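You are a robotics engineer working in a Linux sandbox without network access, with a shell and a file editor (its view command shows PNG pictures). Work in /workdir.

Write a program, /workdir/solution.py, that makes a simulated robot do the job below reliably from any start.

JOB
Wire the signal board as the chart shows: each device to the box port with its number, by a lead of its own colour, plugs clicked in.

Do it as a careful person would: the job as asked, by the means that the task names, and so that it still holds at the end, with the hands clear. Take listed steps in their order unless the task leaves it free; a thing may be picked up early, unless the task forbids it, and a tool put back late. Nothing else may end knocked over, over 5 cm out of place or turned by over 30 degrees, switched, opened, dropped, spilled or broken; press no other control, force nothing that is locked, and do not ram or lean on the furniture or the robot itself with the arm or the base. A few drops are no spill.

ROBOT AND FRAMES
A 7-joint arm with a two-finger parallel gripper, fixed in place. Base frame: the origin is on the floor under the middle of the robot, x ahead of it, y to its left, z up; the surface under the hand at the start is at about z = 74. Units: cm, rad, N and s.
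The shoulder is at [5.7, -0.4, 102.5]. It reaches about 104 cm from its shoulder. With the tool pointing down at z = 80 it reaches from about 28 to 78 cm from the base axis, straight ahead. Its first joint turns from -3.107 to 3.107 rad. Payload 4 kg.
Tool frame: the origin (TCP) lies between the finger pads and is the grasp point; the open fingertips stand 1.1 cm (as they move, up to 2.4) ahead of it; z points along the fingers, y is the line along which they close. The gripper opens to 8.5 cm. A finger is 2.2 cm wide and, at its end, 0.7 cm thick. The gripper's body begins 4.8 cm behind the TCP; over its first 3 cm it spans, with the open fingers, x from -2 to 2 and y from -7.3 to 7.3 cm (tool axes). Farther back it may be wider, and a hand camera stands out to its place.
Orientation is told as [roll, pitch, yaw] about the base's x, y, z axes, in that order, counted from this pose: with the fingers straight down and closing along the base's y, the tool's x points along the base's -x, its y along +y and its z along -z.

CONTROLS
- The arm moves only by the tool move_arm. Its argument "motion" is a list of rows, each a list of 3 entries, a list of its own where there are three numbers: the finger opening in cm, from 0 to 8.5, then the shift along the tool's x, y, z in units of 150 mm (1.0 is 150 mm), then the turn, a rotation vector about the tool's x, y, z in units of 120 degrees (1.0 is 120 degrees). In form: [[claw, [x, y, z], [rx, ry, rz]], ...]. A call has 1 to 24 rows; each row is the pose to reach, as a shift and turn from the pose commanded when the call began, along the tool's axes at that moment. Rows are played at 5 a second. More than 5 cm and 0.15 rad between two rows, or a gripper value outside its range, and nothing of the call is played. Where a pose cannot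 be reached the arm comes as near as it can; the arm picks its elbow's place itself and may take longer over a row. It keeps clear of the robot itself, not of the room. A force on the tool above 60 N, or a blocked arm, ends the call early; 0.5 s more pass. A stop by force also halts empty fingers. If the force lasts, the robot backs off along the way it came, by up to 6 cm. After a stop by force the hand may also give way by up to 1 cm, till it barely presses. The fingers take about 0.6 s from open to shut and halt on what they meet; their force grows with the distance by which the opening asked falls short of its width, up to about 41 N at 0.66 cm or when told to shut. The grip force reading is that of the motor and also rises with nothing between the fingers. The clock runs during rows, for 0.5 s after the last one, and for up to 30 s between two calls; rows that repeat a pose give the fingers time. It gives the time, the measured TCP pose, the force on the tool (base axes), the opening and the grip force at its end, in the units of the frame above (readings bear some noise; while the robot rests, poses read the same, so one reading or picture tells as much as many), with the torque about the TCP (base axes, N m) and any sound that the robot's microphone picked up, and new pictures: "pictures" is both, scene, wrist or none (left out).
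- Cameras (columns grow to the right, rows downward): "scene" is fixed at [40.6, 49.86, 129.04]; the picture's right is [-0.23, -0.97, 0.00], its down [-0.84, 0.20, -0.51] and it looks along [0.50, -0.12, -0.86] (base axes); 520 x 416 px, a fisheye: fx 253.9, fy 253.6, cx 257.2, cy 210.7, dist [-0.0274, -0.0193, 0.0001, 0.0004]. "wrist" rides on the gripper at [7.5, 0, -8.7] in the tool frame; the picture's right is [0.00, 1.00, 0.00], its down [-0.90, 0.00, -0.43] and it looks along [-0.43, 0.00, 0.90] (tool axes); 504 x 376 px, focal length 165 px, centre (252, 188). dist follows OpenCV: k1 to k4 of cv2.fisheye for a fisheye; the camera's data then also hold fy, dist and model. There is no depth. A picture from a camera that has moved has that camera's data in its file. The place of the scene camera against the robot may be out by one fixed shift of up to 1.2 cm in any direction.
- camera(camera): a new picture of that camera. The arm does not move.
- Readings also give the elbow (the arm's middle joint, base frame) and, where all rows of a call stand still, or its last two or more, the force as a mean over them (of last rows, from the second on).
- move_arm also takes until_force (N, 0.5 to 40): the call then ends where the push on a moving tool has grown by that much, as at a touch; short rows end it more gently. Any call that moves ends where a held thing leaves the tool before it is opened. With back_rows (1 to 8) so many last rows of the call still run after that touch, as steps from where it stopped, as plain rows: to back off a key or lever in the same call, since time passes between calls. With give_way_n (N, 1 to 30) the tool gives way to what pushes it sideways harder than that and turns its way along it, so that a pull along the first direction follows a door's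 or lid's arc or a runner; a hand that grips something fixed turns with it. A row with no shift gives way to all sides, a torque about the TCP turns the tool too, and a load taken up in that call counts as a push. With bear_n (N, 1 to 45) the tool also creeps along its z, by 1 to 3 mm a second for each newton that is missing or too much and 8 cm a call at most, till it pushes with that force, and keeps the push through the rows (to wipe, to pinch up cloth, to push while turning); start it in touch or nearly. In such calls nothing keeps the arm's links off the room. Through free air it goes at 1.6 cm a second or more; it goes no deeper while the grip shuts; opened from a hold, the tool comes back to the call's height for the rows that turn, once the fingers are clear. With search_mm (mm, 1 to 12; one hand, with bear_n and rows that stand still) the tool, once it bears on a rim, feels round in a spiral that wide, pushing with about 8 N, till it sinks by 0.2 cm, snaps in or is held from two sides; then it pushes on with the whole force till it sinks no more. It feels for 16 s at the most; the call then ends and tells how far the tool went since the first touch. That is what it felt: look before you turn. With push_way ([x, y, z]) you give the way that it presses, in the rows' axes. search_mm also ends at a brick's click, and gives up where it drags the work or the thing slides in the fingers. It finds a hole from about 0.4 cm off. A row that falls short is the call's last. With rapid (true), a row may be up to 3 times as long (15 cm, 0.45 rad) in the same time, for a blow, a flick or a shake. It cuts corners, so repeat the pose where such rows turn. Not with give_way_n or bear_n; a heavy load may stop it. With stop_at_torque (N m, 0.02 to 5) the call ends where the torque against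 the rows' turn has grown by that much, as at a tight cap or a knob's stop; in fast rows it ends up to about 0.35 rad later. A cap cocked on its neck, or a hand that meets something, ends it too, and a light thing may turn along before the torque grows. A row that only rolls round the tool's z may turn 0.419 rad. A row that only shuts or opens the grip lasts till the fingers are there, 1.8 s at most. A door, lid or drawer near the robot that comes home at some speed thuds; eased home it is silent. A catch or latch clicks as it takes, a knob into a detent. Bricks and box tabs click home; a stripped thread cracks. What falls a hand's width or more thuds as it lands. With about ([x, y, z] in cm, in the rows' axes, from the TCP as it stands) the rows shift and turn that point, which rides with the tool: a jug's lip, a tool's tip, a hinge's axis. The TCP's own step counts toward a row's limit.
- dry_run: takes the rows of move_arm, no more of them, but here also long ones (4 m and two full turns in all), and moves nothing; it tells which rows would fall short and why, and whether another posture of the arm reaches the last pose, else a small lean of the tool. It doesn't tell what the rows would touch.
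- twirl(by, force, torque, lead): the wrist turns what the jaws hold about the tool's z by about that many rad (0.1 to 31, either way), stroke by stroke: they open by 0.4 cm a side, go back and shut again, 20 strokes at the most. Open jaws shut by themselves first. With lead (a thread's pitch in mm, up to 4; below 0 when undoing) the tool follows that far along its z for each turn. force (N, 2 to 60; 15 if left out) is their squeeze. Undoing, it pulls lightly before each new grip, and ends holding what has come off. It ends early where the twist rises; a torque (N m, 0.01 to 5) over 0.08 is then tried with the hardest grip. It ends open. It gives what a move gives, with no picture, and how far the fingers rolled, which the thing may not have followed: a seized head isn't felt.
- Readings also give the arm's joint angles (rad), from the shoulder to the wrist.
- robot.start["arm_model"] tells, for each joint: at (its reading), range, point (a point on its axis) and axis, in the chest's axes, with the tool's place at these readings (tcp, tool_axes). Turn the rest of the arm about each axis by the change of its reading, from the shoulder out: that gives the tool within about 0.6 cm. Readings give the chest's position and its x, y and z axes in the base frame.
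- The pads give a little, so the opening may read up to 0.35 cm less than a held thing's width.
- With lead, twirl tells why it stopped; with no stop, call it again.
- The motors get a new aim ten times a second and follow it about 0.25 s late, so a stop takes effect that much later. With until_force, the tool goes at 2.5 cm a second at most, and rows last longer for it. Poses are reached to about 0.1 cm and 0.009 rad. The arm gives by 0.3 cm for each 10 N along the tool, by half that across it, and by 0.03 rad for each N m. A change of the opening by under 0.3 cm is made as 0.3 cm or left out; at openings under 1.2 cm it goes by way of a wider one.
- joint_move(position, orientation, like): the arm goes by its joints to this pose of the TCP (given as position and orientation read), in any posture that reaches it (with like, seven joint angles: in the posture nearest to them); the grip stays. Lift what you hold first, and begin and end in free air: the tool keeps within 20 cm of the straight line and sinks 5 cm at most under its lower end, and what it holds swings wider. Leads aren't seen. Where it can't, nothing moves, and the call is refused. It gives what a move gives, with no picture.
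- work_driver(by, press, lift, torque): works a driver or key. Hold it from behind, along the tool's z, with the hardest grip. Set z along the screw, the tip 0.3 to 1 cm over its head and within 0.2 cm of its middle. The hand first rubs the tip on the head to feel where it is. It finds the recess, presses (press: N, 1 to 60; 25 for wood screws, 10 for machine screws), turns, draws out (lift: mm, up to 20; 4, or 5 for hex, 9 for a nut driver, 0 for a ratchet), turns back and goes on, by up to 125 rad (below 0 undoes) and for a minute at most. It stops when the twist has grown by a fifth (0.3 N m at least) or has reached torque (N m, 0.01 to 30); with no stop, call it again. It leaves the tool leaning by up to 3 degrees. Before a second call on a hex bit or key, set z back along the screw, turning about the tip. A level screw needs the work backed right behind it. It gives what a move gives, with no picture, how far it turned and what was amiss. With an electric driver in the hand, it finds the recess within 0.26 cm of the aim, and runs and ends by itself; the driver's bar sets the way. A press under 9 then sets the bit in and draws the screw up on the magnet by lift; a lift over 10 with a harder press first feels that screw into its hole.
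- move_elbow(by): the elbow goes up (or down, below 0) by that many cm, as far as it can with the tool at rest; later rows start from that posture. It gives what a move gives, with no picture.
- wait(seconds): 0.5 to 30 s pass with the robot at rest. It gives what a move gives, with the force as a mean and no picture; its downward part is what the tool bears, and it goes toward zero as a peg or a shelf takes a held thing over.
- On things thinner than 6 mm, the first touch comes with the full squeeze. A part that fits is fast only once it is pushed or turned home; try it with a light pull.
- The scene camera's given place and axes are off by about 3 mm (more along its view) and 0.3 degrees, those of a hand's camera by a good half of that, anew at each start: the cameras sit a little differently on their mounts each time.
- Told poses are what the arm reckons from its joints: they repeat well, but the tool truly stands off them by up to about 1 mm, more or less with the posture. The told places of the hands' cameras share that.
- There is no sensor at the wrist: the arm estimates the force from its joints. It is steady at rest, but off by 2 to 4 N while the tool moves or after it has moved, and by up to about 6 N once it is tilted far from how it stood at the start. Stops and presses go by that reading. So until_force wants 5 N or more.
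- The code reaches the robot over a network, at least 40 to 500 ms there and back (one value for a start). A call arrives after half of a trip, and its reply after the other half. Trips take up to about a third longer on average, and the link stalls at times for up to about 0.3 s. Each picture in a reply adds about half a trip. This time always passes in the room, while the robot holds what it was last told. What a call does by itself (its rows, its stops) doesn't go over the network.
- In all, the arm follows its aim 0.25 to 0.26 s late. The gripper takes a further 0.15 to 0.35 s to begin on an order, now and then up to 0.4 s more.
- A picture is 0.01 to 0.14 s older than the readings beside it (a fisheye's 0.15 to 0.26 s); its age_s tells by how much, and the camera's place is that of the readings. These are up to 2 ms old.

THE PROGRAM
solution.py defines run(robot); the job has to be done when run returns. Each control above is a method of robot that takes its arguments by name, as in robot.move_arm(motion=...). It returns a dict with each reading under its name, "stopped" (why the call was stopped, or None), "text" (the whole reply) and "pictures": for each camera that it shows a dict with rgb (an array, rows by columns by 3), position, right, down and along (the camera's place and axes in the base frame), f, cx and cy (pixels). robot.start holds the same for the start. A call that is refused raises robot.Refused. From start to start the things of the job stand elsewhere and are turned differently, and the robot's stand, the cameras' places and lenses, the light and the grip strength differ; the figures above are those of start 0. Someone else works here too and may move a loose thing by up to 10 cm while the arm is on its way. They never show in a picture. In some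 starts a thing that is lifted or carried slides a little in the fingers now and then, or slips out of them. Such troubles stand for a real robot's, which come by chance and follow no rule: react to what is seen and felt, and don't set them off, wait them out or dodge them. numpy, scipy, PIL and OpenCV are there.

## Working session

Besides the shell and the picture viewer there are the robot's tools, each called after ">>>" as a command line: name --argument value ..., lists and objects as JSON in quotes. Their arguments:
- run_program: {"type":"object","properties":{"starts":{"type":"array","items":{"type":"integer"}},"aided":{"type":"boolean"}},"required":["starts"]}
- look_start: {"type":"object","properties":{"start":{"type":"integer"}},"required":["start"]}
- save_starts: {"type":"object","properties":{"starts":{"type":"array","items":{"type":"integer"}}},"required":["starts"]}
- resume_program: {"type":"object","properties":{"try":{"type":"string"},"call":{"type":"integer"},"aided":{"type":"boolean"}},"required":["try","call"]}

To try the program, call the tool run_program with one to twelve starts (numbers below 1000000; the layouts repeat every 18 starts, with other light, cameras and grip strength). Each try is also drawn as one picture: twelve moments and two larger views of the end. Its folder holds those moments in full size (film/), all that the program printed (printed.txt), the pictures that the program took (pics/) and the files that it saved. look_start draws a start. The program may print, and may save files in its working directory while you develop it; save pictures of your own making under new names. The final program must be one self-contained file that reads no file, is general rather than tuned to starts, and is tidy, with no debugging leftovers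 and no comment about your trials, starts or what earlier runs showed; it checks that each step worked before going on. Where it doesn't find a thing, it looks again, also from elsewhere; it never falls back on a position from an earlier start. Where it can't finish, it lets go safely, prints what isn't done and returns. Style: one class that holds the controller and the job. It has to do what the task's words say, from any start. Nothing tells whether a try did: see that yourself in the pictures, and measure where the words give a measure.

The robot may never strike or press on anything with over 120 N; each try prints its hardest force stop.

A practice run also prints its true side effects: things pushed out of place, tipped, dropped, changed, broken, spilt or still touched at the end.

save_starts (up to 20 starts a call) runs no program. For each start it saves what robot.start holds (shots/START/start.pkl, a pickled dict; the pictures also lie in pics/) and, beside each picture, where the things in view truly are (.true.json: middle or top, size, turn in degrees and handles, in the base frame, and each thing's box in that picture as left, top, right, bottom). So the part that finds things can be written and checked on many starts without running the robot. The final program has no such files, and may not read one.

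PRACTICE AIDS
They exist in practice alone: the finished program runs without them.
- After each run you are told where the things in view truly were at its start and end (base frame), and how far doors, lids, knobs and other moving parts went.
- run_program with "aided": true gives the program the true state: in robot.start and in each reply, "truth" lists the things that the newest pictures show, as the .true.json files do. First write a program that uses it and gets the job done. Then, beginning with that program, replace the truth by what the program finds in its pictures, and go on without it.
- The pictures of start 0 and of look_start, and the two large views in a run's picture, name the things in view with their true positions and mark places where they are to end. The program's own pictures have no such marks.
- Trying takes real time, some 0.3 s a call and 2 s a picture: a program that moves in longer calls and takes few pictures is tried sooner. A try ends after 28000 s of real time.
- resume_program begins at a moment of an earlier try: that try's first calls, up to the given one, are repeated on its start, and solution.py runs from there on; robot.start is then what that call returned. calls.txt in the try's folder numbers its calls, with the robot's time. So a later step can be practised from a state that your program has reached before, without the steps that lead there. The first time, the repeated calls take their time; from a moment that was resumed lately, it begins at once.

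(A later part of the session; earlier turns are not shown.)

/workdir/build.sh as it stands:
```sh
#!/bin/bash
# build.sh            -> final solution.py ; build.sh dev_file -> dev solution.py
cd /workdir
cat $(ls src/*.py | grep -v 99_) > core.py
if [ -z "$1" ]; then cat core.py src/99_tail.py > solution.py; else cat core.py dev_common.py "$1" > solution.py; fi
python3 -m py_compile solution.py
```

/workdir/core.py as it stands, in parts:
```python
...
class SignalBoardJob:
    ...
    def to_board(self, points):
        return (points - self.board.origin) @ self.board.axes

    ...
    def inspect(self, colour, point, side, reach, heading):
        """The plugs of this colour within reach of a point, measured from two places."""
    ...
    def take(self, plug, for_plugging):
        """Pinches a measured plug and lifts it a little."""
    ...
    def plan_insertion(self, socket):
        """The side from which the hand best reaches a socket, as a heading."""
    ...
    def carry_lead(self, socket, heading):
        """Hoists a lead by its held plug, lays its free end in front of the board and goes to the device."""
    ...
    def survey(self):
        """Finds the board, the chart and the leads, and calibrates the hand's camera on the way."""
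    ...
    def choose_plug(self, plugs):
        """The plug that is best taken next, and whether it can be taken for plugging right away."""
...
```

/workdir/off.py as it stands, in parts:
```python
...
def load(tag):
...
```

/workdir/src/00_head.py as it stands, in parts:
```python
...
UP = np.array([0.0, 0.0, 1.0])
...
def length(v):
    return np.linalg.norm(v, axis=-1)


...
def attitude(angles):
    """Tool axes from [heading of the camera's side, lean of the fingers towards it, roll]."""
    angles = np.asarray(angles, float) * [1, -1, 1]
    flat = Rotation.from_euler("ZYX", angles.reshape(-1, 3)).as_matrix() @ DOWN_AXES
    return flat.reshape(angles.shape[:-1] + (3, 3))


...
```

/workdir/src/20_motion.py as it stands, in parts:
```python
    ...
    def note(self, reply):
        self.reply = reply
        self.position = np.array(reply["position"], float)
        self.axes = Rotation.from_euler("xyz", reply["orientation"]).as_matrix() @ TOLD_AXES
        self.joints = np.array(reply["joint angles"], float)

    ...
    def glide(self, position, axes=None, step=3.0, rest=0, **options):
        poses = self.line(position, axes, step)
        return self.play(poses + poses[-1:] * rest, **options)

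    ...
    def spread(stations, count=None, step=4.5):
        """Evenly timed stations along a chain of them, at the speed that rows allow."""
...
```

```bash
cd /workdir; cat src/60_grasp.py src/70_insert.py src/80_job.py
```

```text
    # -------------------------------------------------------------- grasping

    @staticmethod
    def grasp_poses(centres, ways, leans, flips, skews, rolls):
        """Tool poses that pinch a plug's barrel with a corner of the pads.

        The fingers lean towards the camera's side, which is that of the plug's tip
        or, flipped, of its tail; they may be skewed and rolled against the plug.
        """
        pitch = np.arcsin(np.clip(ways[..., 2], -1, 1)) * (1 - 2 * flips)
        heading = heading_of(ways) + np.pi * flips + skews
        axes = (attitude(np.stack([heading, pitch, rolls], -1)) @ DOWN_AXES
                @ attitude(np.stack([0 * leans, leans, 0 * leans], -1)))
        bite = BITE - 1.5 * np.abs(np.sin(rolls))
        slope = np.maximum(np.abs(np.sin(leans)), 1e-6)
        inward = np.minimum(bite / slope / 2, FINGER_HALF_WIDTH)
        spot = np.stack([np.sign(leans) * (inward - FINGER_HALF_WIDTH), 0 * leans,
                         FINGER_END - (bite - inward * slope) / np.cos(leans)], -1)
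        return centres - (axes @ spot[..., None])[..., 0], axes

    def pose_cost(self, positions, axes, opening, margin=0.0, floor=0.05):
        """Cost of hand poses by reach and clearance; inf where one is not possible."""
        points, radii = self.hand_at(positions, axes, opening, with_plug=False)
        gap = self.fixture_gap(points) - radii - margin
        low = points[..., 2] - radii - self.table - 1.5 * margin
        cost = np.full(len(positions), np.inf)
        free = (gap[:, :24].min(1) > 0.15) & (gap[:, 24:].min(1) > 0.4) & (low.min(1) > floor)
        if free.any():
            joints, awkward = self.postures(positions[free], axes[free])
            cost[free] = (awkward + np.where(self.arm_gap(joints) > 1, 0, np.inf) + ramp(gap[free].min(1), 1.2, 0)
                          + 0.4 * self.tangle(points[free], radii).max(1))
        return cost

    def plan_grasp(self, plug, for_plugging):
        """The best grasp of a plug, either fit for plugging it in or just for moving it."""
        if for_plugging:
            leans, flips, skews, rolls = grid(np.radians([52, 48, 44, 56]), [0], [0.0], [0.0])
            wish = 4 * np.abs(leans - leans[0])
        else:
            leans, flips, skews, rolls = grid(np.radians([-20, 0, 20, 35, 45, 55]), [0, 1],
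                                              np.radians([0, -12, 12, -24, 24, -34, 34]), np.radians([0, -9, 9]))
            wish = 0.5 * np.abs(leans) + 4 * np.abs(skews) + 8 * np.abs(rolls)
        positions, axes = self.grasp_poses(plug.centre, plug.way, leans, flips, skews, rolls)
        cost = wish + self.pose_cost(positions, axes, READY)
        best = int(np.argmin(cost))
        if cost[best] > 7:
            return None
        return Record(position=positions[best], axes=axes[best], skew=skews[best], cost=cost[best] + self.crowding(plug),
                      opening=READY + 2.0 * abs(skews[best]))

    def crowding(self, plug):
        """Grows with the leads that lie where the fingers would close on this plug."""
        side = unit(np.cross(UP, plug.way))
        spots = np.array([plug.centre + s * plug.way + k * side for s in (-1.2, -0.4, 0.4, 1.2) for k in (-2.0, -1.5, 1.5, 2.0)])
        return 8 * np.mean(self.room_at(spots) < 0.15)

    def inspect(self, colour, point, side, reach, heading):
        """The plugs of this colour within reach of a point, measured from two places."""
        shots = self.look_from([point - 3.5 * side, point + 3.5 * side], 16 + 0.5 * reach, heading, 0.2, 0.6)
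        if shots is None:
            raise Trouble("the place cannot be looked at")
        self.take_stock(shots[1])
        plugs = self.measure(shots, colour, point, reach)
        for plug in plugs:
            self.trace("measured", self.to_board(plug.centre) + [0, 0, 4], np.degrees([heading_of(plug.way), np.arcsin(plug.way[2])]), plug.score)
        return plugs

    def forget(self, plug):
        self.loose = [other for other in self.loose if length((other.centre - plug.centre)[:2]) > 1.5]

    def take(self, plug, for_plugging):
        """Pinches a measured plug and lifts it a little."""
        grasp = self.plan_grasp(plug, for_plugging)
        self.opening = READY if grasp is None else grasp.opening
        if grasp is None or not self.travel(grasp.position + 2.5 * UP, grasp.axes, rest=0):
            raise Trouble("the plug is out of reach")
        self.glide(grasp.position + 0.9 * UP, step=0.8)
        if not self.glide(grasp.position, step=0.3, rest=1, until_force=9) and self.position[2] > grasp.position[2] + 0.25:
            raise Trouble("the fingers met something beside the plug")
        width = self.grip(0.0)
        way = self.axes.T @ plug.way
        centre = self.axes.T @ (plug.centre - self.position)
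        self.trace("grip", width, self.reply["grip_force"], centre, way, self.position - grasp.position)
        if abs(width - 2 * PLUG_RADIUS) > (0.16 if for_plugging else 0.5):
            raise Trouble("the fingers did not close on the plug alone")
        self.forget(plug)
        mates = [other.centre - plug.centre for other in self.loose if other.colour == plug.colour
                 and length(other.centre - plug.centre) < 5.5 and other.way @ plug.way > 0.7]
        bend = np.sign(min(mates, key=lambda m: abs(m @ plug.way) + abs(length(m) - 3.4)) @ self.axes[:, 1]) if mates else 0
        self.held = Record(colour=plug.colour, centre=centre * [1, 0, 1], way=unit(way * [1, 0, 1]), bend=bend)
        self.glide(grasp.position + 3 * UP, step=1.5)

    def check_hold(self):
        """Looks at the plug in the fingers; gives how it sits against how it was taken."""
        if abs(self.reply["grip_width"] - 2 * PLUG_RADIUS) > 0.5:
            raise Trouble("the plug slipped out of the fingers")
        shot = self.shoot()
        shot.free = np.ones_like(shot.free)
        expected = Record(colour=self.held.colour, centre=shot.tcp + shot.tool @ self.held.centre, way=shot.tool @ self.held.way)
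        seen = self.fit_plug([shot], expected, np.array([0.5, 1, 12, 2, 2]), side=shot.tool[:, 1])
        self.trace("hold", seen.change, seen.score)
        return seen

    def release(self):
        self.grip(READY)
        self.held = None

    def set_down(self, anchor=None):
        """Lays the held plug on a free spot where it can be taken for plugging, and lets go."""
        held = self.held
        start = self.position + self.axes @ held.centre
        now = heading_of(self.axes @ held.way) if abs((self.axes @ held.way)[2]) < 0.9 else angles_of(self.axes)[0]
        u, v, heading = grid(np.arange(self.edge + 6, 24, 3.0), np.arange(-48, 49, 3.0), np.radians(np.arange(-100, 101, 20)))
        centres, ways = self.from_board(np.column_stack([u, v, 0 * u + PLUG_RADIUS - BOARD_HEIGHT])), level(heading)
        room = np.min([np.minimum(self.room_at(centres + s * ways), self.fixture_gap(centres + s * ways)) for s in (-4, -1, 2, 4)], 0)
        wrist = centres - 24 * ways - self.arm.point[0]
        cost = (length(centres - start) / 10 + 0.7 * np.abs(wrap(heading - now)) + 6 * ramp(room, 4.0, 1.5)
                + 8 * ramp(length(wrist[:, :2]), 62, 72) + 3 * ramp(length(centres[:, :2]), 62, 76)
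                + 3 * ramp(self.to_board(centres - 11 * ways)[:, 0], self.edge + 3, self.edge - 5))
        if anchor is not None:
            cost += 20 * ramp(length(centres - 5 * ways - anchor), 15, 20) + 2 * np.abs(wrap(heading - self.sweep * np.pi / 2))
        order = np.argsort(np.where(room > 1.5, cost, np.inf))[:150]
        centres, ways, cost = centres[order], ways[order], cost[order]
        zero = np.zeros(len(order))
        cost += self.pose_cost(*self.grasp_poses(centres, ways, zero + np.radians(52), zero, zero, zero), READY)
        flipped = held.way[0] < 0
        lean = min(np.pi / 2 - np.arctan2(abs(held.way[0]), held.way[2] * (-1 if flipped else 1)), np.radians(56))
        axes = attitude(np.column_stack([heading_of(ways) + np.pi * flipped, zero + lean, zero]))
        positions = centres - axes @ held.centre + 0.15 * UP
        cost += self.pose_cost(positions, axes, READY, floor=-1.5)
        for best in np.argsort(cost)[:3]:
            if np.isfinite(cost[best]) and self.travel(positions[best] + 3.5 * UP, axes[best], rest=0):
                self.glide(positions[best] + 1.5 * UP, step=1.0)
                self.glide(positions[best], step=0.3, until_force=7)
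                self.release()
                self.glide(positions[best] + 4 * UP)
                self.trace("set down", self.to_board(centres[best]), np.degrees(heading_of(ways[best])), cost[best])
                return Record(colour=held.colour, centre=centres[best], way=ways[best], score=0.7)
        raise Trouble("there is no place to lay the plug")

    # -------------------------------------------------------------- plugging

    def upright_poses(self, point, headings):
        """Tool poses that hold the plug pin down with its tip at the point."""
        lean = -np.arctan2(self.held.way[0], self.held.way[2])
        axes = attitude(np.column_stack([headings, 0 * headings + lean, 0 * headings]))
        return point - axes @ (self.held.centre + TIP * self.held.way), axes

    def plan_insertion(self, socket):
        """The side from which the hand best reaches a socket, as a heading."""
        usual = -self.sweep * np.radians(145 if socket[0] == "device" else 90)
        changes = np.radians(np.arange(-175, 180, 5))
        positions, axes = self.upright_poses(self.socket_point(socket) - PIN_LENGTH * UP, usual + changes)
        cost = self.pose_cost(positions, axes, READY - 0.4) + 1.5 * np.abs(changes)
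        cost += 0.5 * self.pose_cost(positions + 5 * UP, axes, READY - 0.4)
        best = int(np.argmin(cost))
        self.trace("insertion", socket, np.degrees(usual + changes[best]), cost[best])
        if not np.isfinite(cost[best]):
            raise Trouble("the socket cannot be reached")
        return usual + changes[best]

    def hover(self, socket, heading, height):
        positions, axes = self.upright_poses(self.socket_point(socket) + height * UP, np.array([heading]))
        return self.station(positions[0], axes[0])

    def lane(self):
        return 0.65 * self.edge + 0.35 * PLATE_SPAN[0]

    def carry_lead(self, socket, heading):
        """Hoists a lead by its held plug, lays its free end in front of the board and goes to the device."""
        goal = self.hover(socket, heading, 2.5)
        lane, v = self.lane(), self.slot_v(socket[1])
        along = heading_of(-self.sweep * self.board.axes[:, 1])

        def over(u, v, height, heading, lean):
            """The station from which the free end hangs over this spot."""
            offset = 8 * level(heading) + 3.5 * self.held.bend * level(heading + np.pi / 2)
            return np.array([*(self.from_board([u, v, height]) + offset), heading, lean, 0.0])

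        def plan(here):
            chains, extra = [], []
            u0, v0, _ = self.to_board(here[:3])
            aside = v0 if u0 < PLATE_SPAN[0] - 2 else np.sign(v0) * max(abs(v0), 25)
            for pull, tilt, start in zip(*grid([0.0, 0.3, 0.6, 1.0], [0.0, 0.4], [24, 20, 14])):
                hoisted = over(u0 + pull * (lane - u0), aside, 27, here[3], tilt)
                chain = [here, (here + hoisted) / 2 + [0, 0, 2, 0, 0, 0], hoisted]
                if u0 > PLATE_SPAN[0] - 2 and aside * self.sweep < 0:
                    chain.append(over(lane, aside, 27, (here[3] + along) / 2, 0))
                chain += [over(lane, v + start * self.sweep, height, along, tilt / 2) for height in (27, 23)]
                drawn = over(lane, v + 5 * self.sweep, 8, along, goal[4])
                chains.append(chain + [drawn, goal])
                extra.append(20 * pull + 10 * tilt + 2 * (24 - start))
            return chains, np.array(extra)

        if not self.take_route(plan, rest=1):
            raise Trouble("there is no way to the device")

    def carry_free_end(self, wire, heading):
        """Takes the second plug over its own device to the port, turning so that the lead does not twist."""
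        goal = self.hover(wire.port, heading, 2.5)
        device = self.socket_point(wire.device)

        def plan(here):
            chains, extra = [], []
            for top, tilt in zip(*grid([17.0, 14.0, 11.0], [0.0, 0.3])):
                up = np.array([*here[:2], device[2] + 9, here[3], here[4] / 2, 0])
                up[:2] += 0.3 * (device - here[:3])[:2]
                over = np.array([*(device + self.board.axes @ [-3, 2 * self.sweep, top]), (here[3] + goal[3]) / 2, tilt, 0])
                above = np.array([*goal[:2], device[2] + top - 2, goal[3], goal[4] / 2, 0])
                above[:2] += (2 * level(goal[3]) + 0.2 * (device - goal[:3]))[:2]
                chains.append([here, up, over, above, goal + [0, 0, 3, 0, 0, 0], goal])
                extra.append(3 * (17 - top) + 5 * tilt)
            return chains, np.array(extra)

        if not self.take_route(plan, rest=2):
            raise Trouble("there is no way to the port")

    def tip_height(self, socket):
        tip = self.position + self.axes @ (self.held.centre + TIP * self.held.way)
        return tip[2] - self.socket_point(socket)[2]

    def peck(self, socket, position, axes, clear):
        """Lowers the pin lightly at one spot; gives how high its tip then is over the board."""
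        over = position + clear * UP
        lifted = np.append(self.aim[0][:2], over[2])
        self.play(self.line(lifted, axes, 1.0) + self.line(over, axes, 1.0, (lifted, axes)))
        self.glide(position + (clear - 1.3) * UP, step=0.12, until_force=6)
        return self.tip_height(socket)

    def insert(self, socket, heading):
        """Feels for the socket with the pin and pushes the plug in until it clicks."""
        seen = self.check_hold()
        positions, axes = self.upright_poses(self.socket_point(socket), np.array([heading]))
        position, axes = positions[0], axes[0]
        out, across = level(heading), np.cross(UP, level(heading))
        surface = self.peck(socket, position - 1.4 * self.board.axes[:, 0], axes, 0.7)
        spots = np.column_stack(grid(np.arange(-4, 5), np.arange(-2, 3))).astype(float)
        spots[:, 0] += spots[:, 1] % 2 / 2
        spots *= [0.25, 0.21]
        tried = []
        for a, b in spots[np.argsort(np.hypot(spots[:, 0], 1.7 * spots[:, 1]), kind="stable")][:21]:
            height = self.peck(socket, position + a * out + b * across, axes, surface + 0.3)
            tried.append(float(round(height - surface, 2)))
            if height < surface - 0.18:
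                break
        else:
            self.trace("pecks", surface, tried)
            raise Trouble("the pin did not find the socket")
        inside = self.position + self.axes @ (self.held.centre + TIP * self.held.way) - self.socket_point(socket)
        heard = [self.reply.get("heard")]
        if np.hypot(a, b) > 0.2:
            pivot = self.socket_point(socket) + (surface - 0.3) * UP
            tilt = turn(np.cross(UP, -0.7 * (a * out + b * across)) / TIP)
            self.glide(pivot + tilt @ (self.aim[0] - pivot), tilt @ self.aim[1])
        self.glide(self.aim[0] - 1.5 * UP, step=0.2, until_force=28)
        heard.append(self.reply.get("heard"))
        self.trace("PECKS", socket, round(surface, 2), tried, np.array([a, b]), np.array([inside @ out, inside @ across]), "push", self.tip_height(socket) - surface, heard, bool(self.reply["stopped"]), self.reply["ft_force"])
        if "snap" not in str(heard):
            raise Trouble("the plug did not click in")
        self.seated.add(socket)
        self.grip(READY - 0.4)
        self.held = None
        position, axes = self.aim
        clear = (position - 3 * axes[:, 2] + 0.5 * out, axes)
        self.play(self.line(*clear, step=1.5) + self.line(position - 7 * axes[:, 2] + 1.5 * out, start=clear))
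        self.opening = READY

    # ------------------------------------------------------------------- job

    def trace(self, *words):
        pass

    def survey(self):
        """Finds the board, the chart and the leads, and calibrates the hand's camera on the way."""
        self.take_ready_posture()
        self.grip(READY)
        for x, y in ((58, 6), (58, -20), (58, 30), (45, 0), (72, 0)):
            shot = self.look(np.array([x, y, self.table + BOARD_HEIGHT]), 44, 0, 0.25)
            self.board = shot and self.spot_board(shot)
            if self.board:
                break
        else:
            raise Trouble("the board was not found")
        self.chart = Record(origin=self.board.origin, axes=self.board.axes, low=(20, -60, -9), high=(60, 60, 28))
        overview = shot
        for aside in (0, 15, -15):
            shot = self.look(self.from_board([26, aside, 0]), 48, 0, 0.7)
            if shot and self.find_chart(shot):
                break
        views = [self.look(self.from_board([3, v, 0]), distance, heading, lean) for v, distance, heading, lean in
                 ((4, 20, 1.5, 0.35), (0, 21, 0, 0.1), (0, 20, 0, 0.65), (-4, 20, -1.5, 0.35))]
        self.trace("felt", self.feel_height())
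        scans = [self.look(self.from_board([u, v, -BOARD_HEIGHT]), 30, 0, 0.1) for u, v in
                 ((-4, -28), (18, -28), (18, 30), (-4, 30))]
        views, scans = [s for s in views if s], [s for s in scans if s]
        if not self.calibrate(views + scans):
            raise Trouble("the board could not be measured")
        self.read_table(overview)
        self.wires = self.read_wiring(views)
        if not self.wires:
            raise Trouble("the labels could not be read")
        self.sweep = 1 if self.to_board(self.arm.point[0])[1] < 3 else -1
        self.wires.sort(key=lambda wire: self.sweep * wire.port[1])
        u, v = np.meshgrid(np.arange(self.edge - 3, 40, 0.4), np.arange(-60, 60, 0.4), indexing="ij")
        self.ground = self.from_board(np.stack([u, v, 0 * u + 0.3 - BOARD_HEIGHT], -1))
        self.clutter = np.zeros(u.shape, bool)
        for shot in scans:
            self.take_stock(shot)

    def scan(self, point, distance=28):
        shot = self.look(point, distance, heading_of(point), 0.15, strict=0.5)
        return self.take_stock(shot) if shot else []

    def choose_plug(self, plugs):
        """The plug that is best taken next, and whether it can be taken for plugging right away."""
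        rated = []
        for plug in plugs:
            for direct in (True, False):
                grasp = self.plan_grasp(plug, direct)
                if grasp:
                    rated.append((grasp.cost + 2 * (not direct) + self.to_board(plug.centre)[0] / 3, len(rated), plug, direct))
                    break
        return min(rated)[2:] if rated else (None, False)

    def plug_device(self, wire):
        """Takes a loose lead of the wire's colour and plugs it into the device."""
        for _ in range(4):
            rough, direct = self.choose_plug([p for p in self.loose if p.colour == wire.colour])
            if rough is None:
                self.scan_table()
                continue
            self.trace("chosen", rough.colour, self.to_board(rough.centre), np.degrees(heading_of(rough.way)), direct)
            heading = heading_of(rough.centre) + 0.5 * wrap(heading_of(rough.way) - heading_of(rough.centre)) * direct
            plugs = self.inspect(wire.colour, rough.centre, np.cross(UP, rough.way), 2.0, heading)
            if not plugs:
                self.forget(rough)
                self.scan(rough.centre)
                continue
            plug = min(plugs, key=lambda p: length(p.centre - rough.centre))
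            direct = self.plan_grasp(plug, True) is not None
            self.take(plug, direct)
            if direct:
                heading = self.plan_insertion(wire.device)
                self.carry_lead(wire.device, heading)
                self.loose = [p for p in self.loose if p.colour != plug.colour or length(p.centre - plug.centre) > 5.5]
                self.insert(wire.device, heading)
                self.stale.append(plug.centre - 4 * plug.way)
                return
            moved = self.set_down()
            self.scan((moved.centre + plug.centre) / 2)
        raise Trouble("no %s lead could be taken" % wire.colour)

    def plug_port(self, wire):
        """Takes the free end of the lead in the wire's device and plugs it into the port."""
        device = self.socket_point(wire.device)
        spot = self.from_board([self.lane() + 2, self.slot_v(wire.device[1]) + 17 * self.sweep, PLUG_RADIUS - BOARD_HEIGHT])
        for _ in range(3):
            plugs = self.inspect(wire.colour, spot, self.board.axes[:, 0], 10.0, heading_of(spot))
            plugs = [p for p in plugs if length(p.centre - device) < 27 and p.way @ unit(p.centre - device) > 0]
            if not plugs:
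                raise Trouble("the lead's free end was not found")
            plug = max(plugs, key=lambda p: p.way @ unit(p.centre - device) + p.score)
            direct = self.plan_grasp(plug, True) is not None
            self.trace("FREE END", self.to_board(plug.centre) - self.socket_local(wire.device), np.degrees([heading_of(plug.way), np.arcsin(plug.way[2])]), direct)
            self.take(plug, direct)
            if direct:
                heading = self.plan_insertion(wire.port)
                self.carry_free_end(wire, heading)
                self.insert(wire.port, heading)
                return
            spot = self.set_down(device).centre
        raise Trouble("the lead's free end could not be taken")

    def scan_table(self):
        for u, v in ((-4, -28), (18, -30), (18, 30), (-4, 30), (-12, 0)):
            self.scan(self.from_board([u, v, -BOARD_HEIGHT]), 30)

    def recover(self, wire):
        """Gets the hand free after a step that failed, laying down what it holds."""
        if self.held is not None and abs(self.reply["grip_width"] - 2 * PLUG_RADIUS) > 0.6:
            self.held = None
        if self.held is None:
            self.grip(READY)
        self.glide(self.aim[0] + 4 * UP, step=1.0)
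        if self.held is not None:
            moved = self.set_down(self.socket_point(wire.device) if wire.device in self.seated else None)
            if wire.device not in self.seated:
                self.scan(moved.centre)

    def wire_up(self, wire):
        for _ in range(4):
            try:
                if wire.device not in self.seated:
                    while self.stale:
                        self.scan(self.stale.pop())
                    self.plug_device(wire)
                self.plug_port(wire)
                return True
            except Trouble as trouble:
                self.trace("TROUBLE", trouble)
                self.recover(wire)
        return False
```

```bash
cd /workdir; cat dev_common.py d_a.py d_b.py off.py shots.py
```

```text
import pickle, time, sys, traceback
np.set_printoptions(precision=2, suppress=True, linewidth=200)
LOG = open("log.txt", "w")
class DevBase(SignalBoardJob):
    def __init__(self, robot):
        self.t0 = time.time(); self.shots = []; self.calls = 0
        if "arm_model" not in robot.start:
            first = pickle.load(open("/workdir/shots/%d/start.pkl" % START, "rb"))
            real = robot.start
            robot.start = first
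            super().__init__(robot)
            robot.start = real
            self.note(real); self.aim = (self.position, self.axes); self.opening = real["grip_width"]
        else:
            super().__init__(robot)
    def log(self, *a):
        print("[%5.0f %4.0f]" % (self.reply["time"], time.time() - self.t0), *a, file=LOG, flush=True)
    def shoot(self):
        s = super().shoot()
        self.shots.append(Record(rgb=s.rgb.astype(np.uint8), f=s.f, tcp=s.tcp, tool=s.tool, centre=s.centre, time=self.reply["time"], joints=self.joints))
        s.id = len(self.shots) - 1
        return s
    def play(self, poses, opening=None, **o):
        ok = super().play(poses, opening, **o)
        if not ok and not ("until_force" in o and self.reply["stopped"]):
            self.log("play failed:", self.position, self.joints, [l[:160] for l in self.reply["text"].split("\n") if l.startswith(("stopped", "out of"))])
        return ok
    def swing(self, p, a, j):
        t = self.reply["time"]; q = self.joints
        ok = super().swing(p, a, j); self.log("swing", ok, q, "->", self.joints, "want", j, "%.1fs" % (self.reply["time"] - t)); return ok
    def raise_elbow(self):
        t = self.reply["time"]; q = self.joints; p = self.position
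        super().raise_elbow(); self.log("elbow", q, "->", self.joints, self.position - p, "%.1fs" % (self.reply["time"] - t))
    def dump(self, **extra):
        pickle.dump(dict(shots=self.shots, board=self.board, mount=self.mount, chart=self.chart, table=self.table, white=self.white, edge=self.edge, **extra), open("dump.pkl", "wb"))
    def trace(self, *a):
        self.log(*[np.round(x, 2) if isinstance(x, (float, np.floating)) else x for x in a], "#%d" % (len(self.shots) - 1))
    def scene(self):
        self.robot.camera(camera="scene")
def run(robot):
    j = DevBase(robot)
    try:
        j.survey(); j.log("survey", j.board.origin, len(j.loose))
        for w in j.wires[:4]:
            if not j.wire_up(w): break
        j.look(j.from_board([3, 5, 4]), 30, 0, 0.6)
    except Exception:
        j.log(traceback.format_exc())
    j.dump()
class Dev(DevBase):
    slow = False
    def play_stations(self, chain, rest=0, step=4.5, **o):
        if not self.slow: return super().play_stations(chain, rest, step, **o)
        for a, b in zip(chain[:-1], chain[1:]):
            super().play_stations([a, b], 3, step)
            r = self.robot.camera(camera="scene")
            T = [(t["name"][:9], self.to_board(np.array(t.get("centre", t.get("middle")))).round(1).tolist()) for t in r["truth"] if "blue" in t["name"]]
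            self.log(self.to_board(self.position), np.degrees(b[3:]), T)
        return True
def run(robot):
    j = Dev(robot)
    try:
        j.survey(); j.log("survey", j.board.origin, len(j.loose))
        w = j.wires[0]
        plug, direct = j.choose_plug([p for p in j.loose if p.colour == w.colour])
        j.take(plug, direct)
        h = j.plan_insertion(w.device)
        j.slow = True
        j.carry_lead(w.device, h)
    except Exception:
        j.log(traceback.format_exc())
    j.dump()
# offline helpers
import pickle,glob,sys,numpy as np,cv2,time
from core import *
np.set_printoptions(precision=2,suppress=True,linewidth=200)
class FakeRobot:
    class Refused(Exception): pass
def load(tag):
    d=sorted(glob.glob('runs/*'+tag))[-1]
    st=int(d.split('start')[-1])
    D=pickle.load(open(d+'/dump.pkl','rb'))
    r=FakeRobot(); r.start=pickle.load(open('shots/%d/start.pkl'%(st%18),'rb'))
    j=SignalBoardJob(r); j.mount=D['mount']; j.board=D['board']; j.chart=D['chart']
    for k in ('table','white','edge'):
        if k in D: setattr(j,k,D[k])
    shots=[]
    for s in D['shots']:
        s.rgb=s.rgb.astype(np.float32); s.tints={}
        if not hasattr(s,'free'):
            rows,columns=np.indices(s.rgb.shape[:2])
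            s.free=(rows<s.centre[1]+4.5+0.6*np.maximum(np.abs(columns-s.centre[0])-50,0)).astype(np.float32)
        shots.append(s)
    return j,shots,D
def save(name,ims,cols=1,scale=1):
    ims=[np.clip(i,0,255).astype(np.uint8) for i in ims]
    ims=[np.dstack([i]*3) if i.ndim==2 else i for i in ims]
    H=max(i.shape[0] for i in ims);W=max(i.shape[1] for i in ims)
    ims=[cv2.copyMakeBorder(i,0,H-i.shape[0]+2,0,W-i.shape[1]+2,cv2.BORDER_CONSTANT) for i in ims]
    while len(ims)%cols: ims.append(ims[0]*0)
    im=np.vstack([np.hstack(ims[i:i+cols]) for i in range(0,len(ims),cols)])
    if scale!=1: im=cv2.resize(im,None,fx=scale,fy=scale,interpolation=cv2.INTER_CUBIC if scale>1 else cv2.INTER_AREA)
    cv2.imwrite('v/'+name+'.png',im[...,::-1])
def draw_plug(j,s,im,p,col=(255,0,255),k=1):
    f=axes_from(p.way,np.cross(p.way,p.centre-j.eye(s)[0])); c=np.array([level(a) for a in np.arange(16)*np.pi/8])@f.T
    for part in (BARREL,PIN):
        r=(j.project(s,np.concatenate([p.centre+a*p.way+b*c for a,b in part]))+.5)*k-.5
        cv2.polylines(im,[(cv2.convexHull(r.astype(np.float32))*16).astype(np.int32)],True,col,1,cv2.LINE_AA,4)
def bright(s): return np.clip(s.rgb*210/np.percentile(s.rgb,90),0,255).astype(np.uint8).copy()
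from off import *
# shots.py run scale cols ids...
j,shots,D=load(sys.argv[1]); ims=[]
for k in sys.argv[4:]:
    im=bright(shots[int(k)])[:300].copy(); cv2.putText(im,k,(5,20),0,0.6,(255,0,255),2); ims.append(im)
save('s',ims,int(sys.argv[3]),float(sys.argv[2]))
```

View /workdir/start0/pics/000_scene.png

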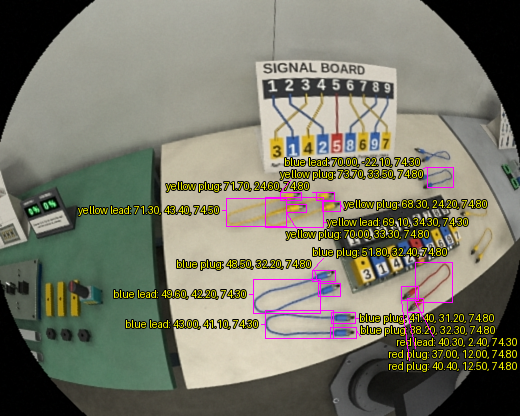

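```bash
cd /workdir; cat runs/014_start0/log.txt | cut -c1-260 | head -30; echo; cat runs/014_start4/log.txt | cut -c1-260 | head -30; ls runs/014_start0 runs/014_start0/film; python3 -c "
import json;d=json.load(open('shots/0/pics/000_scene.true.json')) if False else None
import glob;print(glob.glob('shots/0/*'),glob.glob('shots/0/*/*'))"
```

```text
[    9    3] swing True [-0.67  0.26  0.11  1.54 -0.03  1.35 -2.36] -> [-0.53  0.07 -0.1   1.77 -0.08  1.13  0.47] want [-0.45  0.06 -0.    1.77 -0.09  1.13  0.48] 8.9s
[   44   22] felt 77.99 #5
[   56   33] survey [51.16  6.94 77.97] 17
[   56   34] chosen blue [-12.89  25.78  -3.2 ] -110.0 True #9
[   63   39] measured [-9.77 24.62  0.8 ] [-109.35    0.  ] 0.98 #11
[   63   39] measured [-12.95  25.72   0.8 ] [-109.23   -0.  ] 0.98 #11
[   72   43] grip 1.55 40.5 [-0.6   0.04  1.95] [0.67 0.   0.74] [ 0.05  0.05 -0.05] #11
[   73   44] insertion ('device', 1) -105.0 1.42 #11
[   82   53] hold [-0.07  0.08  0.14 -0.06  0.02] 0.86 #12
[   93   61] PECKS ('device', 1) 0.03 [-0.35] [0. 0.] [-0.06  0.01] push -1.13 [None, 'snap'] False [-2.9, 0.2, 16.9] #12
[  103   66] TROUBLE the lead's free end was not found #14
[  109   71] TROUBLE the lead's free end was not found #16
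[  116   74] TROUBLE the lead's free end was not found #18
[  122   78] TROUBLE the lead's free end was not found #20

[    9    2] swing True [-0.58  0.41 -1.14  1.45  0.36  1.51  2.6 ] -> [-0.12  0.   -0.24  1.83  0.03  1.11 -0.13] want [ 0.12 -0.01 -0.    1.84  0.03  1.11 -0.13] 8.7s
[   46   22] felt 78.03 #5
[   59   34] survey [46.26  7.01 78.01] 18
[   59   34] chosen blue [-14.6   17.39  -3.2 ] -90.0 True #9
[   67   39] measured [-11.27  17.01   0.62] [-96.49   3.7 ] 0.95 #11
[   67   39] measured [-14.65  17.28   0.56] [-95.67   3.65] 0.94 #11
[   77   43] grip 1.56 35.1 [-0.75 -0.03  1.98] [ 0.62 -0.    0.79] [-0.03  0.04  0.09] #11
[   78   44] insertion ('device', 1) -100.0 1.54 #11
[   88   54] hold [-0.03  0.04  0.03 -0.03  0.23] 0.87 #12
[   99   63] PECKS ('device', 1) -0.03 [-0.32] [0. 0.] [-0.01 -0.01] push -1.09 [None, 'snap'] False [-3.5, 0.5, 15.3] #12
[  111   69] TROUBLE the lead's free end was not found #14
[  119   73] TROUBLE the lead's free end was not found #16
[  126   78] TROUBLE the lead's free end was not found #18
[  134   82] TROUBLE the lead's free end was not found #20
runs/014_start0:
calls.txt
dump.pkl
film
film.png
log.txt
pics
printed.txt
solution.py

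runs/014_start0/film:
00_0s.png
01_17s.png
02_25s.png
03_39s.png
04_53s.png
05_68s.png
06_73s.png
07_88s.png
08_101s.png
09_114s.png
10_121s.png
11_128s.png
['shots/0/start.pkl', 'shots/0/pics'] ['shots/0/pics/000_wrist.true.json', 'shots/0/pics/000_scene.png', 'shots/0/pics/000_wrist.json', 'shots/0/pics/000_scene.json', 'shots/0/pics/000_scene.true.json', 'shots/0/pics/000_wrist.png']
```

```bash
cd /workdir; python3 -c "
import json;d=json.load(open('shots/0/pics/000_scene.true.json'))
for t in (d if isinstance(d,list) else d.get('things',d)): print(t)" | cut -c1-330 | head -8
python3 - <<'E'
import cv2,numpy as np
ims=[cv2.imread('/workdir/runs/014_start0/film/'+n) for n in ('06_73s.png','07_88s.png','08_101s.png','09_114s.png')]
print(ims[0].shape)
im=np.vstack([np.hstack(ims[:2]),np.hstack(ims[2:])]); s=1300/im.shape[1]
cv2.imwrite('/workdir/v/f.png',cv2.resize(im,None,fx=s,fy=s,interpolation=cv2.INTER_AREA))
E
```

```text
{'name': 'yellow lead', 'centre': [69.1, 34.3, 74.3], 'corners': [[68.1, 26.8, 74.7], [71.5, 27.1, 74.7], [69.6, 40.9, 74.2], [66.9, 40.4, 74.2]], 'top_z': 74.7, 'box': [265, 197, 323, 227]}
{'name': 'yellow plug', 'centre': [68.3, 24.2, 74.8], 'size': [1.6, 1.6, 5.3], 'yaw': 111.0, 'tilt': 90, 'foot_top_z': [74.0, 75.6], 'box': [322, 201, 340, 211]}
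{'name': 'yellow plug', 'centre': [71.7, 24.6, 74.8], 'size': [1.6, 1.6, 5.3], 'yaw': 153.0, 'tilt': 90, 'foot_top_z': [74.0, 75.6], 'box': [316, 192, 334, 200]}
{'name': 'blue lead', 'centre': [43.0, 41.1, 74.3], 'corners': [[42.2, 33.6, 74.7], [46.0, 46.3, 74.2], [43.3, 47.0, 74.2], [39.0, 34.7, 74.7]], 'top_z': 74.7, 'box': [265, 310, 333, 338]}
{'name': 'blue plug', 'centre': [38.2, 32.3, 74.8], 'size': [1.6, 1.6, 5.3], 'yaw': 28.0, 'tilt': 90, 'foot_top_z': [74.0, 75.6], 'box': [330, 327, 356, 338]}
{'name': 'blue plug', 'centre': [41.4, 31.2, 74.8], 'size': [1.6, 1.6, 5.3], 'yaw': 133.0, 'tilt': 90, 'foot_top_z': [74.0, 75.6], 'box': [331, 312, 355, 323]}
{'name': 'yellow lead', 'centre': [71.3, 43.4, 74.5], 'corners': [[69.9, 35.9, 74.8], [73.6, 36.0, 74.7], [72.0, 49.9, 74.3], [69.3, 49.6, 74.6]], 'top_z': 74.8, 'box': [226, 198, 286, 226]}
{'name': 'yellow plug', 'centre': [70.0, 33.3, 74.8], 'size': [1.6, 1.6, 5.3], 'yaw': -7.0, 'tilt': 89, 'foot_top_z': [73.9, 75.8], 'box': [286, 204, 306, 212]}
(400, 640, 3)
```

View /workdir/v/f.png

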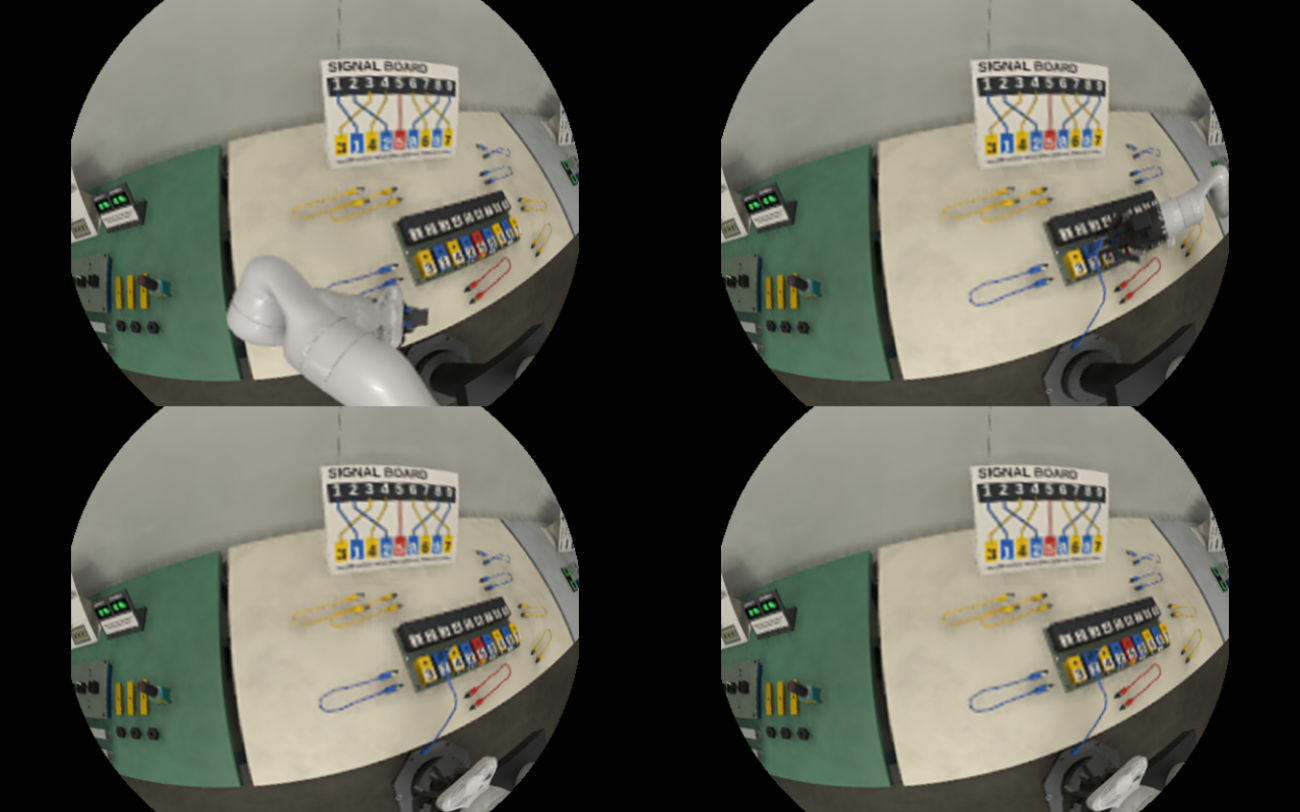

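```bash
cd /workdir; cat > dev_common.py <<'E'


import pickle, time, sys, traceback
np.set_printoptions(precision=2, suppress=True, linewidth=220)
LOG = open("log.txt", "w")
class Counter:
    def __init__(self, robot, n=0):
        self.__dict__.update(r=robot, n=n, start=robot.start, Refused=robot.Refused, last=None)
    def __getattr__(self, name):
        f = getattr(self.r, name)
        def call(**k):
            self.n += 1
            self.last = f(**k)
            return self.last
        return call
class DevBase(SignalBoardJob):
    def __init__(self, robot, state=None):
        self.t0 = time.time(); self.shots = []
        if state:
            d = pickle.load(open(state, "rb")); n = d.pop("n")
            self.__dict__.update(d); self.robot = Counter(robot, n)
            if "position" in robot.start: self.note(robot.start)
        else:
            super().__init__(Counter(robot))
    def checkpoint(self, name):
        d = {k: v for k, v in self.__dict__.items() if k not in ("robot", "shots", "t0", "reply")}
        d["n"] = self.robot.n
        d["reply"] = {k: v for k, v in self.reply.items() if k != "pictures"}
        pickle.dump(d, open("ck_%s.pkl" % name, "wb")); self.log("CHECKPOINT", name, "call", self.robot.n)
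    def log(self, *a):
        print("[%5.0f %4.0f]" % (self.reply["time"], time.time() - self.t0), *a, file=LOG, flush=True)
    def shoot(self):
        s = super().shoot()
        self.shots.append(Record(rgb=s.rgb.astype(np.uint8), f=s.f, tcp=s.tcp, tool=s.tool, centre=s.centre, time=self.reply["time"], joints=self.joints, truth=self.robot.last.get("truth")))
        s.id = len(self.shots) - 1
        return s
    def play(self, poses, opening=None, **o):
        ok = super().play(poses, opening, **o)
        if not ok and not ("until_force" in o and self.reply["stopped"]):
            self.log("play failed:", self.position, self.joints, [l[:160] for l in self.reply["text"].split("\n") if l.startswith(("stopped", "out of"))])
        return ok
    def swing(self, p, a, j):
        t = self.reply["time"]; q = self.joints
        ok = super().swing(p, a, j); self.log("swing", ok, "%.1fs" % (self.reply["time"] - t)); return ok
    def raise_elbow(self):
        t = self.reply["time"]; q = self.joints; p = self.position
        super().raise_elbow(); self.log("elbow", q, "->", self.joints, self.position - p, "%.1fs" % (self.reply["time"] - t))
    def dump(self, **extra):
        pickle.dump(dict(shots=self.shots, board=self.board, mount=self.mount, chart=self.chart, table=self.table, white=self.white, edge=self.edge, **extra), open("dump.pkl", "wb"))
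    def trace(self, *a):
        self.log(*[np.round(x, 2) if isinstance(x, (float, np.floating)) else x for x in a], "#%d" % (len(self.shots) - 1))
    def scene(self):
        return self.robot.camera(camera="scene")
    def things(self, colour, near=None, reach=34, fresh=True):
        r = self.scene() if fresh else self.robot.last
        out = []
        for t in r.get("truth") or []:
            if colour in t["name"] and ("plug" in t["name"] or "lead" in t["name"]):
                c = np.array(t["centre"])
                if near is None or length(c - near) < reach:
                    b = self.to_board(c) + [0, 0, 4]
                    if "plug" in t["name"]: out.append("P(%.1f %.1f %.1f t%d)" % (*b, t.get("tilt", 0)))
                    else: out.append("L(%.0f %.0f %.0f)" % tuple(b))
        return " ".join(out)
E
cat > d_c.py <<'E'
def run(robot):
    j = DevBase(robot)
    try:
        j.survey(); j.log("survey", j.board.origin, len(j.loose))
        j.checkpoint("survey")
        w = j.wires[0]
        plug, direct = j.choose_plug([p for p in j.loose if p.colour == w.colour])
        plug = min(j.inspect(w.colour, plug.centre, np.cross(UP, plug.way), 2.0, -0.5), key=lambda p: length(p.centre - plug.centre))
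        j.take(plug, direct)
        j.checkpoint("held")
        j.log(j.held)
        j.log(j.things("blue", j.position))
        j.glide(j.aim[0] + 5 * UP)
        j.log(j.things("blue", j.position, fresh=False))
        j.log(j.things("blue", j.position))
    except Exception:
        j.log(traceback.format_exc())
    j.dump()
E
./build.sh d_c.py
```

```text
(no output)
```

>>> run_program --starts '[0]' --aided true

```text
start 0: the program ran to its end; ended at 74 s after 38 calls; force stops 0; side effects: sb blue1 lead a is still touched; picture: runs/015_start0/film.png
truly, at the start (base frame, cm): yellow lead middle [69.1, 34.3, 74.3]; yellow plug middle [68.3, 24.2, 74.8], turned 111.0 degrees; yellow plug middle [71.7, 24.6, 74.8], turned 153.0 degrees; blue lead middle [43.0, 41.1, 74.3]; blue plug middle [38.2, 32.3, 74.8], turned 28.0 degrees; blue plug middle [41.4, 31.2, 74.8], turned 133.0 degrees; yellow lead middle [71.3, 43.4, 74.5]; yellow plug middle [70.0, 33.3, 74.8], turned -7.0 degrees; yellow plug middle [73.7, 33.5, 74.8], turned 5.0 degrees; blue lead middle [49.6, 42.2, 74.3]; blue plug middle [48.5, 32.2, 74.8], turned 50.0 degrees; blue plug middle [51.8, 32.4, 74.8], turned 155.0 degrees; red lead middle [40.3, 2.4, 74.3]; red plug middle [37.0, 12.0, 74.8], turned -144.0 degrees; red plug middle [40.4, 12.5, 74.8], turned -17.0 degrees; blue lead middle [70.0, -22.1, 74.3]
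truly, at the end (base frame, cm): yellow lead middle [69.1, 34.3, 74.3]; yellow plug middle [68.3, 24.2, 74.8], turned 111.0 degrees; yellow plug middle [71.7, 24.6, 74.8], turned 153.0 degrees; blue lead middle [42.1, 40.7, 77.7]; blue plug middle [38.2, 32.2, 82.8], turned 150.0 degrees; blue plug middle [42.1, 30.4, 74.8], turned -13.0 degrees; yellow lead middle [71.3, 43.4, 74.5]; yellow plug middle [70.0, 33.3, 74.8], turned -7.0 degrees; yellow plug middle [73.7, 33.5, 74.8], turned 5.0 degrees; blue lead middle [49.6, 42.2, 74.3]; blue plug middle [48.5, 32.2, 74.8], turned 50.0 degrees; blue plug middle [51.8, 32.4, 74.8], turned 155.0 degrees; red lead middle [40.3, 2.4, 74.3]; red plug middle [37.0, 12.0, 74.8], turned -144.0 degrees; red plug middle [40.4, 12.5, 74.8], turned -17.0 degrees; blue lead middle [70.0, -22.1, 74.3]
```

```bash
cd /workdir; cut -c1-300 runs/015_start0/log.txt; tail -5 runs/015_start0/calls.txt | cut -c1-200
```

```text
[    9    3] swing True 8.9s
[   44   20] felt 77.99 #5
[   56   29] survey [51.16  6.93 77.96] 17
[   56   29] CHECKPOINT survey call 26
[   63   34] measured [-9.71 24.67  0.8 ] [-109.57   -0.  ] 0.98 #11
[   63   34] measured [-12.89  25.77   0.8 ] [-109.29   -0.  ] 0.97 #11
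[   72   38] grip 1.55 39.8 [-0.66  0.06  1.96] [ 0.67 -0.    0.74] [ 0.07  0.   -0.  ] #11
[   73   38] CHECKPOINT held call 35
[   73   38] namespace(colour='blue', centre=array([-0.66,  0.  ,  1.96]), way=array([ 0.67, -0.  ,  0.74]), bend=np.float64(-1.0))
[   73   39] L(-8 34 1) P(-13.0 25.4 3.8 t90) P(-9.9 24.0 0.8 t90) L(-2 35 0) P(-2.7 25.3 0.8 t90) P(0.6 25.5 0.8 t90)
[   74   40] L(-9 34 4) P(-13.1 25.3 8.8 t90) P(-9.1 23.6 0.8 t89) L(-2 35 0) P(-2.7 25.3 0.8 t90) P(0.6 25.5 0.8 t90)
[   74   41] L(-9 34 4) P(-13.1 25.3 8.8 t90) P(-9.0 23.5 0.8 t89) L(-2 35 0) P(-2.7 25.3 0.8 t90) P(0.6 25.5 0.8 t90)
34 71.8 s move_arm
35 72.8 s move_arm
36 72.9 s camera
37 74.0 s move_arm
38 74.1 s camera
```

```bash
cd /workdir; cat > d_c.py <<'E'
class Dev(DevBase):
    def play_stations(self, chain, rest=0):
        for a, b in zip(chain[:-1], chain[1:]):
            self.log("leg to", self.to_board(b[:3]), np.degrees(b[3:]))
            st = self.spread([a, b], step=2.0)[0]
            for k in range(0, len(st), 3):
                part = st[k:k+3]
                self.play(list(zip(part[:, :3], attitude(part[:, 3:]))))
                self.log(self.to_board(self.position) + [0, 0, 4], np.degrees(part[-1, 3:5]).round(), self.things("blue", self.position, 40, fresh=False).split(" L(-2 35")[0])
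        return True
def run(robot):
    j = Dev(robot, "/workdir/runs/015_start0/ck_held.pkl")
    try:
        j.scene()
        w = j.wires[0]
        h = j.plan_insertion(w.device)
        j.carry_lead(w.device, h)
    except Exception:
        j.log(traceback.format_exc())
    j.dump()
E
./build.sh d_c.py
```

```text
(no output)
```

>>> resume_program --try "015_start0" --call 35 --aided true

```text
start 0: the program ran to its end; ended at 92 s after 17 calls; force stops 0; side effects: sb blue1 lead a is still touched; picture: runs/016_start0/film.png
truly, at the start (base frame, cm): yellow lead middle [69.1, 34.3, 74.3]; yellow plug middle [68.3, 24.2, 74.8], turned 111.0 degrees; yellow plug middle [71.7, 24.6, 74.8], turned 153.0 degrees; blue lead middle [43.0, 41.1, 74.3]; blue plug middle [38.2, 32.3, 74.8], turned 28.0 degrees; blue plug middle [41.4, 31.2, 74.8], turned 133.0 degrees; yellow lead middle [71.3, 43.4, 74.5]; yellow plug middle [70.0, 33.3, 74.8], turned -7.0 degrees; yellow plug middle [73.7, 33.5, 74.8], turned 5.0 degrees; blue lead middle [49.6, 42.2, 74.3]; blue plug middle [48.5, 32.2, 74.8], turned 50.0 degrees; blue plug middle [51.8, 32.4, 74.8], turned 155.0 degrees; red lead middle [40.3, 2.4, 74.3]; red plug middle [37.0, 12.0, 74.8], turned -144.0 degrees; red plug middle [40.4, 12.5, 74.8], turned -17.0 degrees; blue lead middle [70.0, -22.1, 74.3]
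truly, at the end (base frame, cm): yellow lead middle [69.1, 34.3, 74.3]; yellow plug middle [68.3, 24.2, 74.8], turned 111.0 degrees; yellow plug middle [71.7, 24.6, 74.8], turned 153.0 degrees; blue lead middle [51.8, 26.3, 84.9]; blue plug middle [51.2, 19.6, 83.1], turned -107.0 degrees; blue plug middle [44.2, 23.9, 75.9], turned -72.0 degrees; yellow lead middle [71.3, 43.4, 74.5]; yellow plug middle [70.0, 33.3, 74.8], turned -7.0 degrees; yellow plug middle [73.7, 33.5, 74.8], turned 5.0 degrees; blue lead middle [49.6, 42.2, 74.3]; blue plug middle [48.5, 32.2, 74.8], turned 50.0 degrees; blue plug middle [51.8, 32.4, 74.8], turned 155.0 degrees; red lead middle [40.3, 2.4, 74.3]; red plug middle [37.0, 12.0, 74.8], turned -144.0 degrees; red plug middle [40.4, 12.5, 74.8], turned -17.0 degrees; blue lead middle [70.0, -22.1, 74.3]
```

```bash
cd /workdir; ls runs | tail -2; cut -c1-200 $(ls -d runs/* | tail -1)/log.txt
```

```text
015_start0
016_start0
[   73    1] insertion ('device', 1) -105.0 1.45 #-1
[   73    1] leg to [-15.54  23.49  16.3 ] [-109.29   24.      0.  ]
[   74    2] [-13.68  25.54  11.06] [-109.   39.] P(-14.1 24.4 9.1 t82) P(-8.6 23.2 0.8 t89)
[   76    4] [-14.84  24.23  16.62] [-109.   30.] P(-15.1 23.5 14.5 t73) P(-8.4 23.3 0.8 t88)
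[   77    5] [-15.54  23.48  20.3 ] [-109.   24.] P(-15.8 22.9 18.0 t67) P(-8.9 29.1 2.4 t32)
[   77    5] leg to [-18.51  20.29  27.  ] [-109.29    0.      0.  ]
[   78    6] [-17.06  21.84  25.64] [-109.   12.] P(-17.1 21.8 23.3 t55) P(-10.2 29.1 2.6 t18)
[   79    7] [-18.52  20.33  30.9 ] [-109.    0.] P(-18.4 20.7 28.6 t43) P(-15.9 28.1 5.4 t6)
[   79    7] leg to [-17.2  28.6  27. ] [-90.05   0.     0.  ]
[   80    8] [-17.72  25.29  30.93] [-98.   0.] P(-17.7 25.7 28.6 t43) P(-15.7 36.9 5.6 t4)
[   82    9] [-17.16  28.57  30.9 ] [-90.   0.] P(-17.2 29.0 28.6 t43) P(-17.0 42.2 5.8 t9)
[   82    9] leg to [-17.2  28.6  23. ] [-90.05   0.     0.  ]
[   82    9] [-17.17  28.58  27.03] [-90.   0.] P(-17.2 29.0 24.7 t43) P(-15.3 38.6 2.7 t7)
[   82    9] leg to [-17.2   9.6   8. ] [-90.05 -42.21   0.  ]
[   84   11] [-17.18  24.16  23.48] [-90. -10.] P(-17.2 24.9 21.3 t33) P(-14.9 37.7 2.7 t9)
[   85   12] [-17.16  19.78  20.04] [-90. -19.] P(-17.2 20.9 18.0 t23) P(-15.0 37.0 2.5 t24)
[   86   13] [-17.21  15.41  16.56] [-90. -29.] P(-17.2 16.9 14.7 t14) P(-15.1 36.2 2.2 t41)
[   88   14] [-17.23  11.05  13.07] [-90. -39.] P(-17.2 12.8 11.4 t4) P(-14.9 29.8 1.7 t56)
[   88   15] [-17.16   9.65  12.05] [-90. -42.] P(-17.1 11.5 10.5 t1) P(-14.6 29.6 1.7 t56)
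[   88   15] leg to [-0.47 10.86  6.61] [-105.    -42.21    0.  ]
[   90   16] [-11.61  10.06  11.45] [-95. -42.] P(-11.5 11.9 9.9 t1) P(-10.4 27.7 1.8 t55)
[   91   17] [-6.04 10.52 10.98] [-100.  -42.] P(-5.7 12.3 9.5 t1) P(-6.8 17.1 2.2 t40)
[   92   18] [-0.5  10.93 10.57] [-105.  -42.] P(0.0 12.7 9.0 t1) P(-7.0 17.0 1.9 t50)
```

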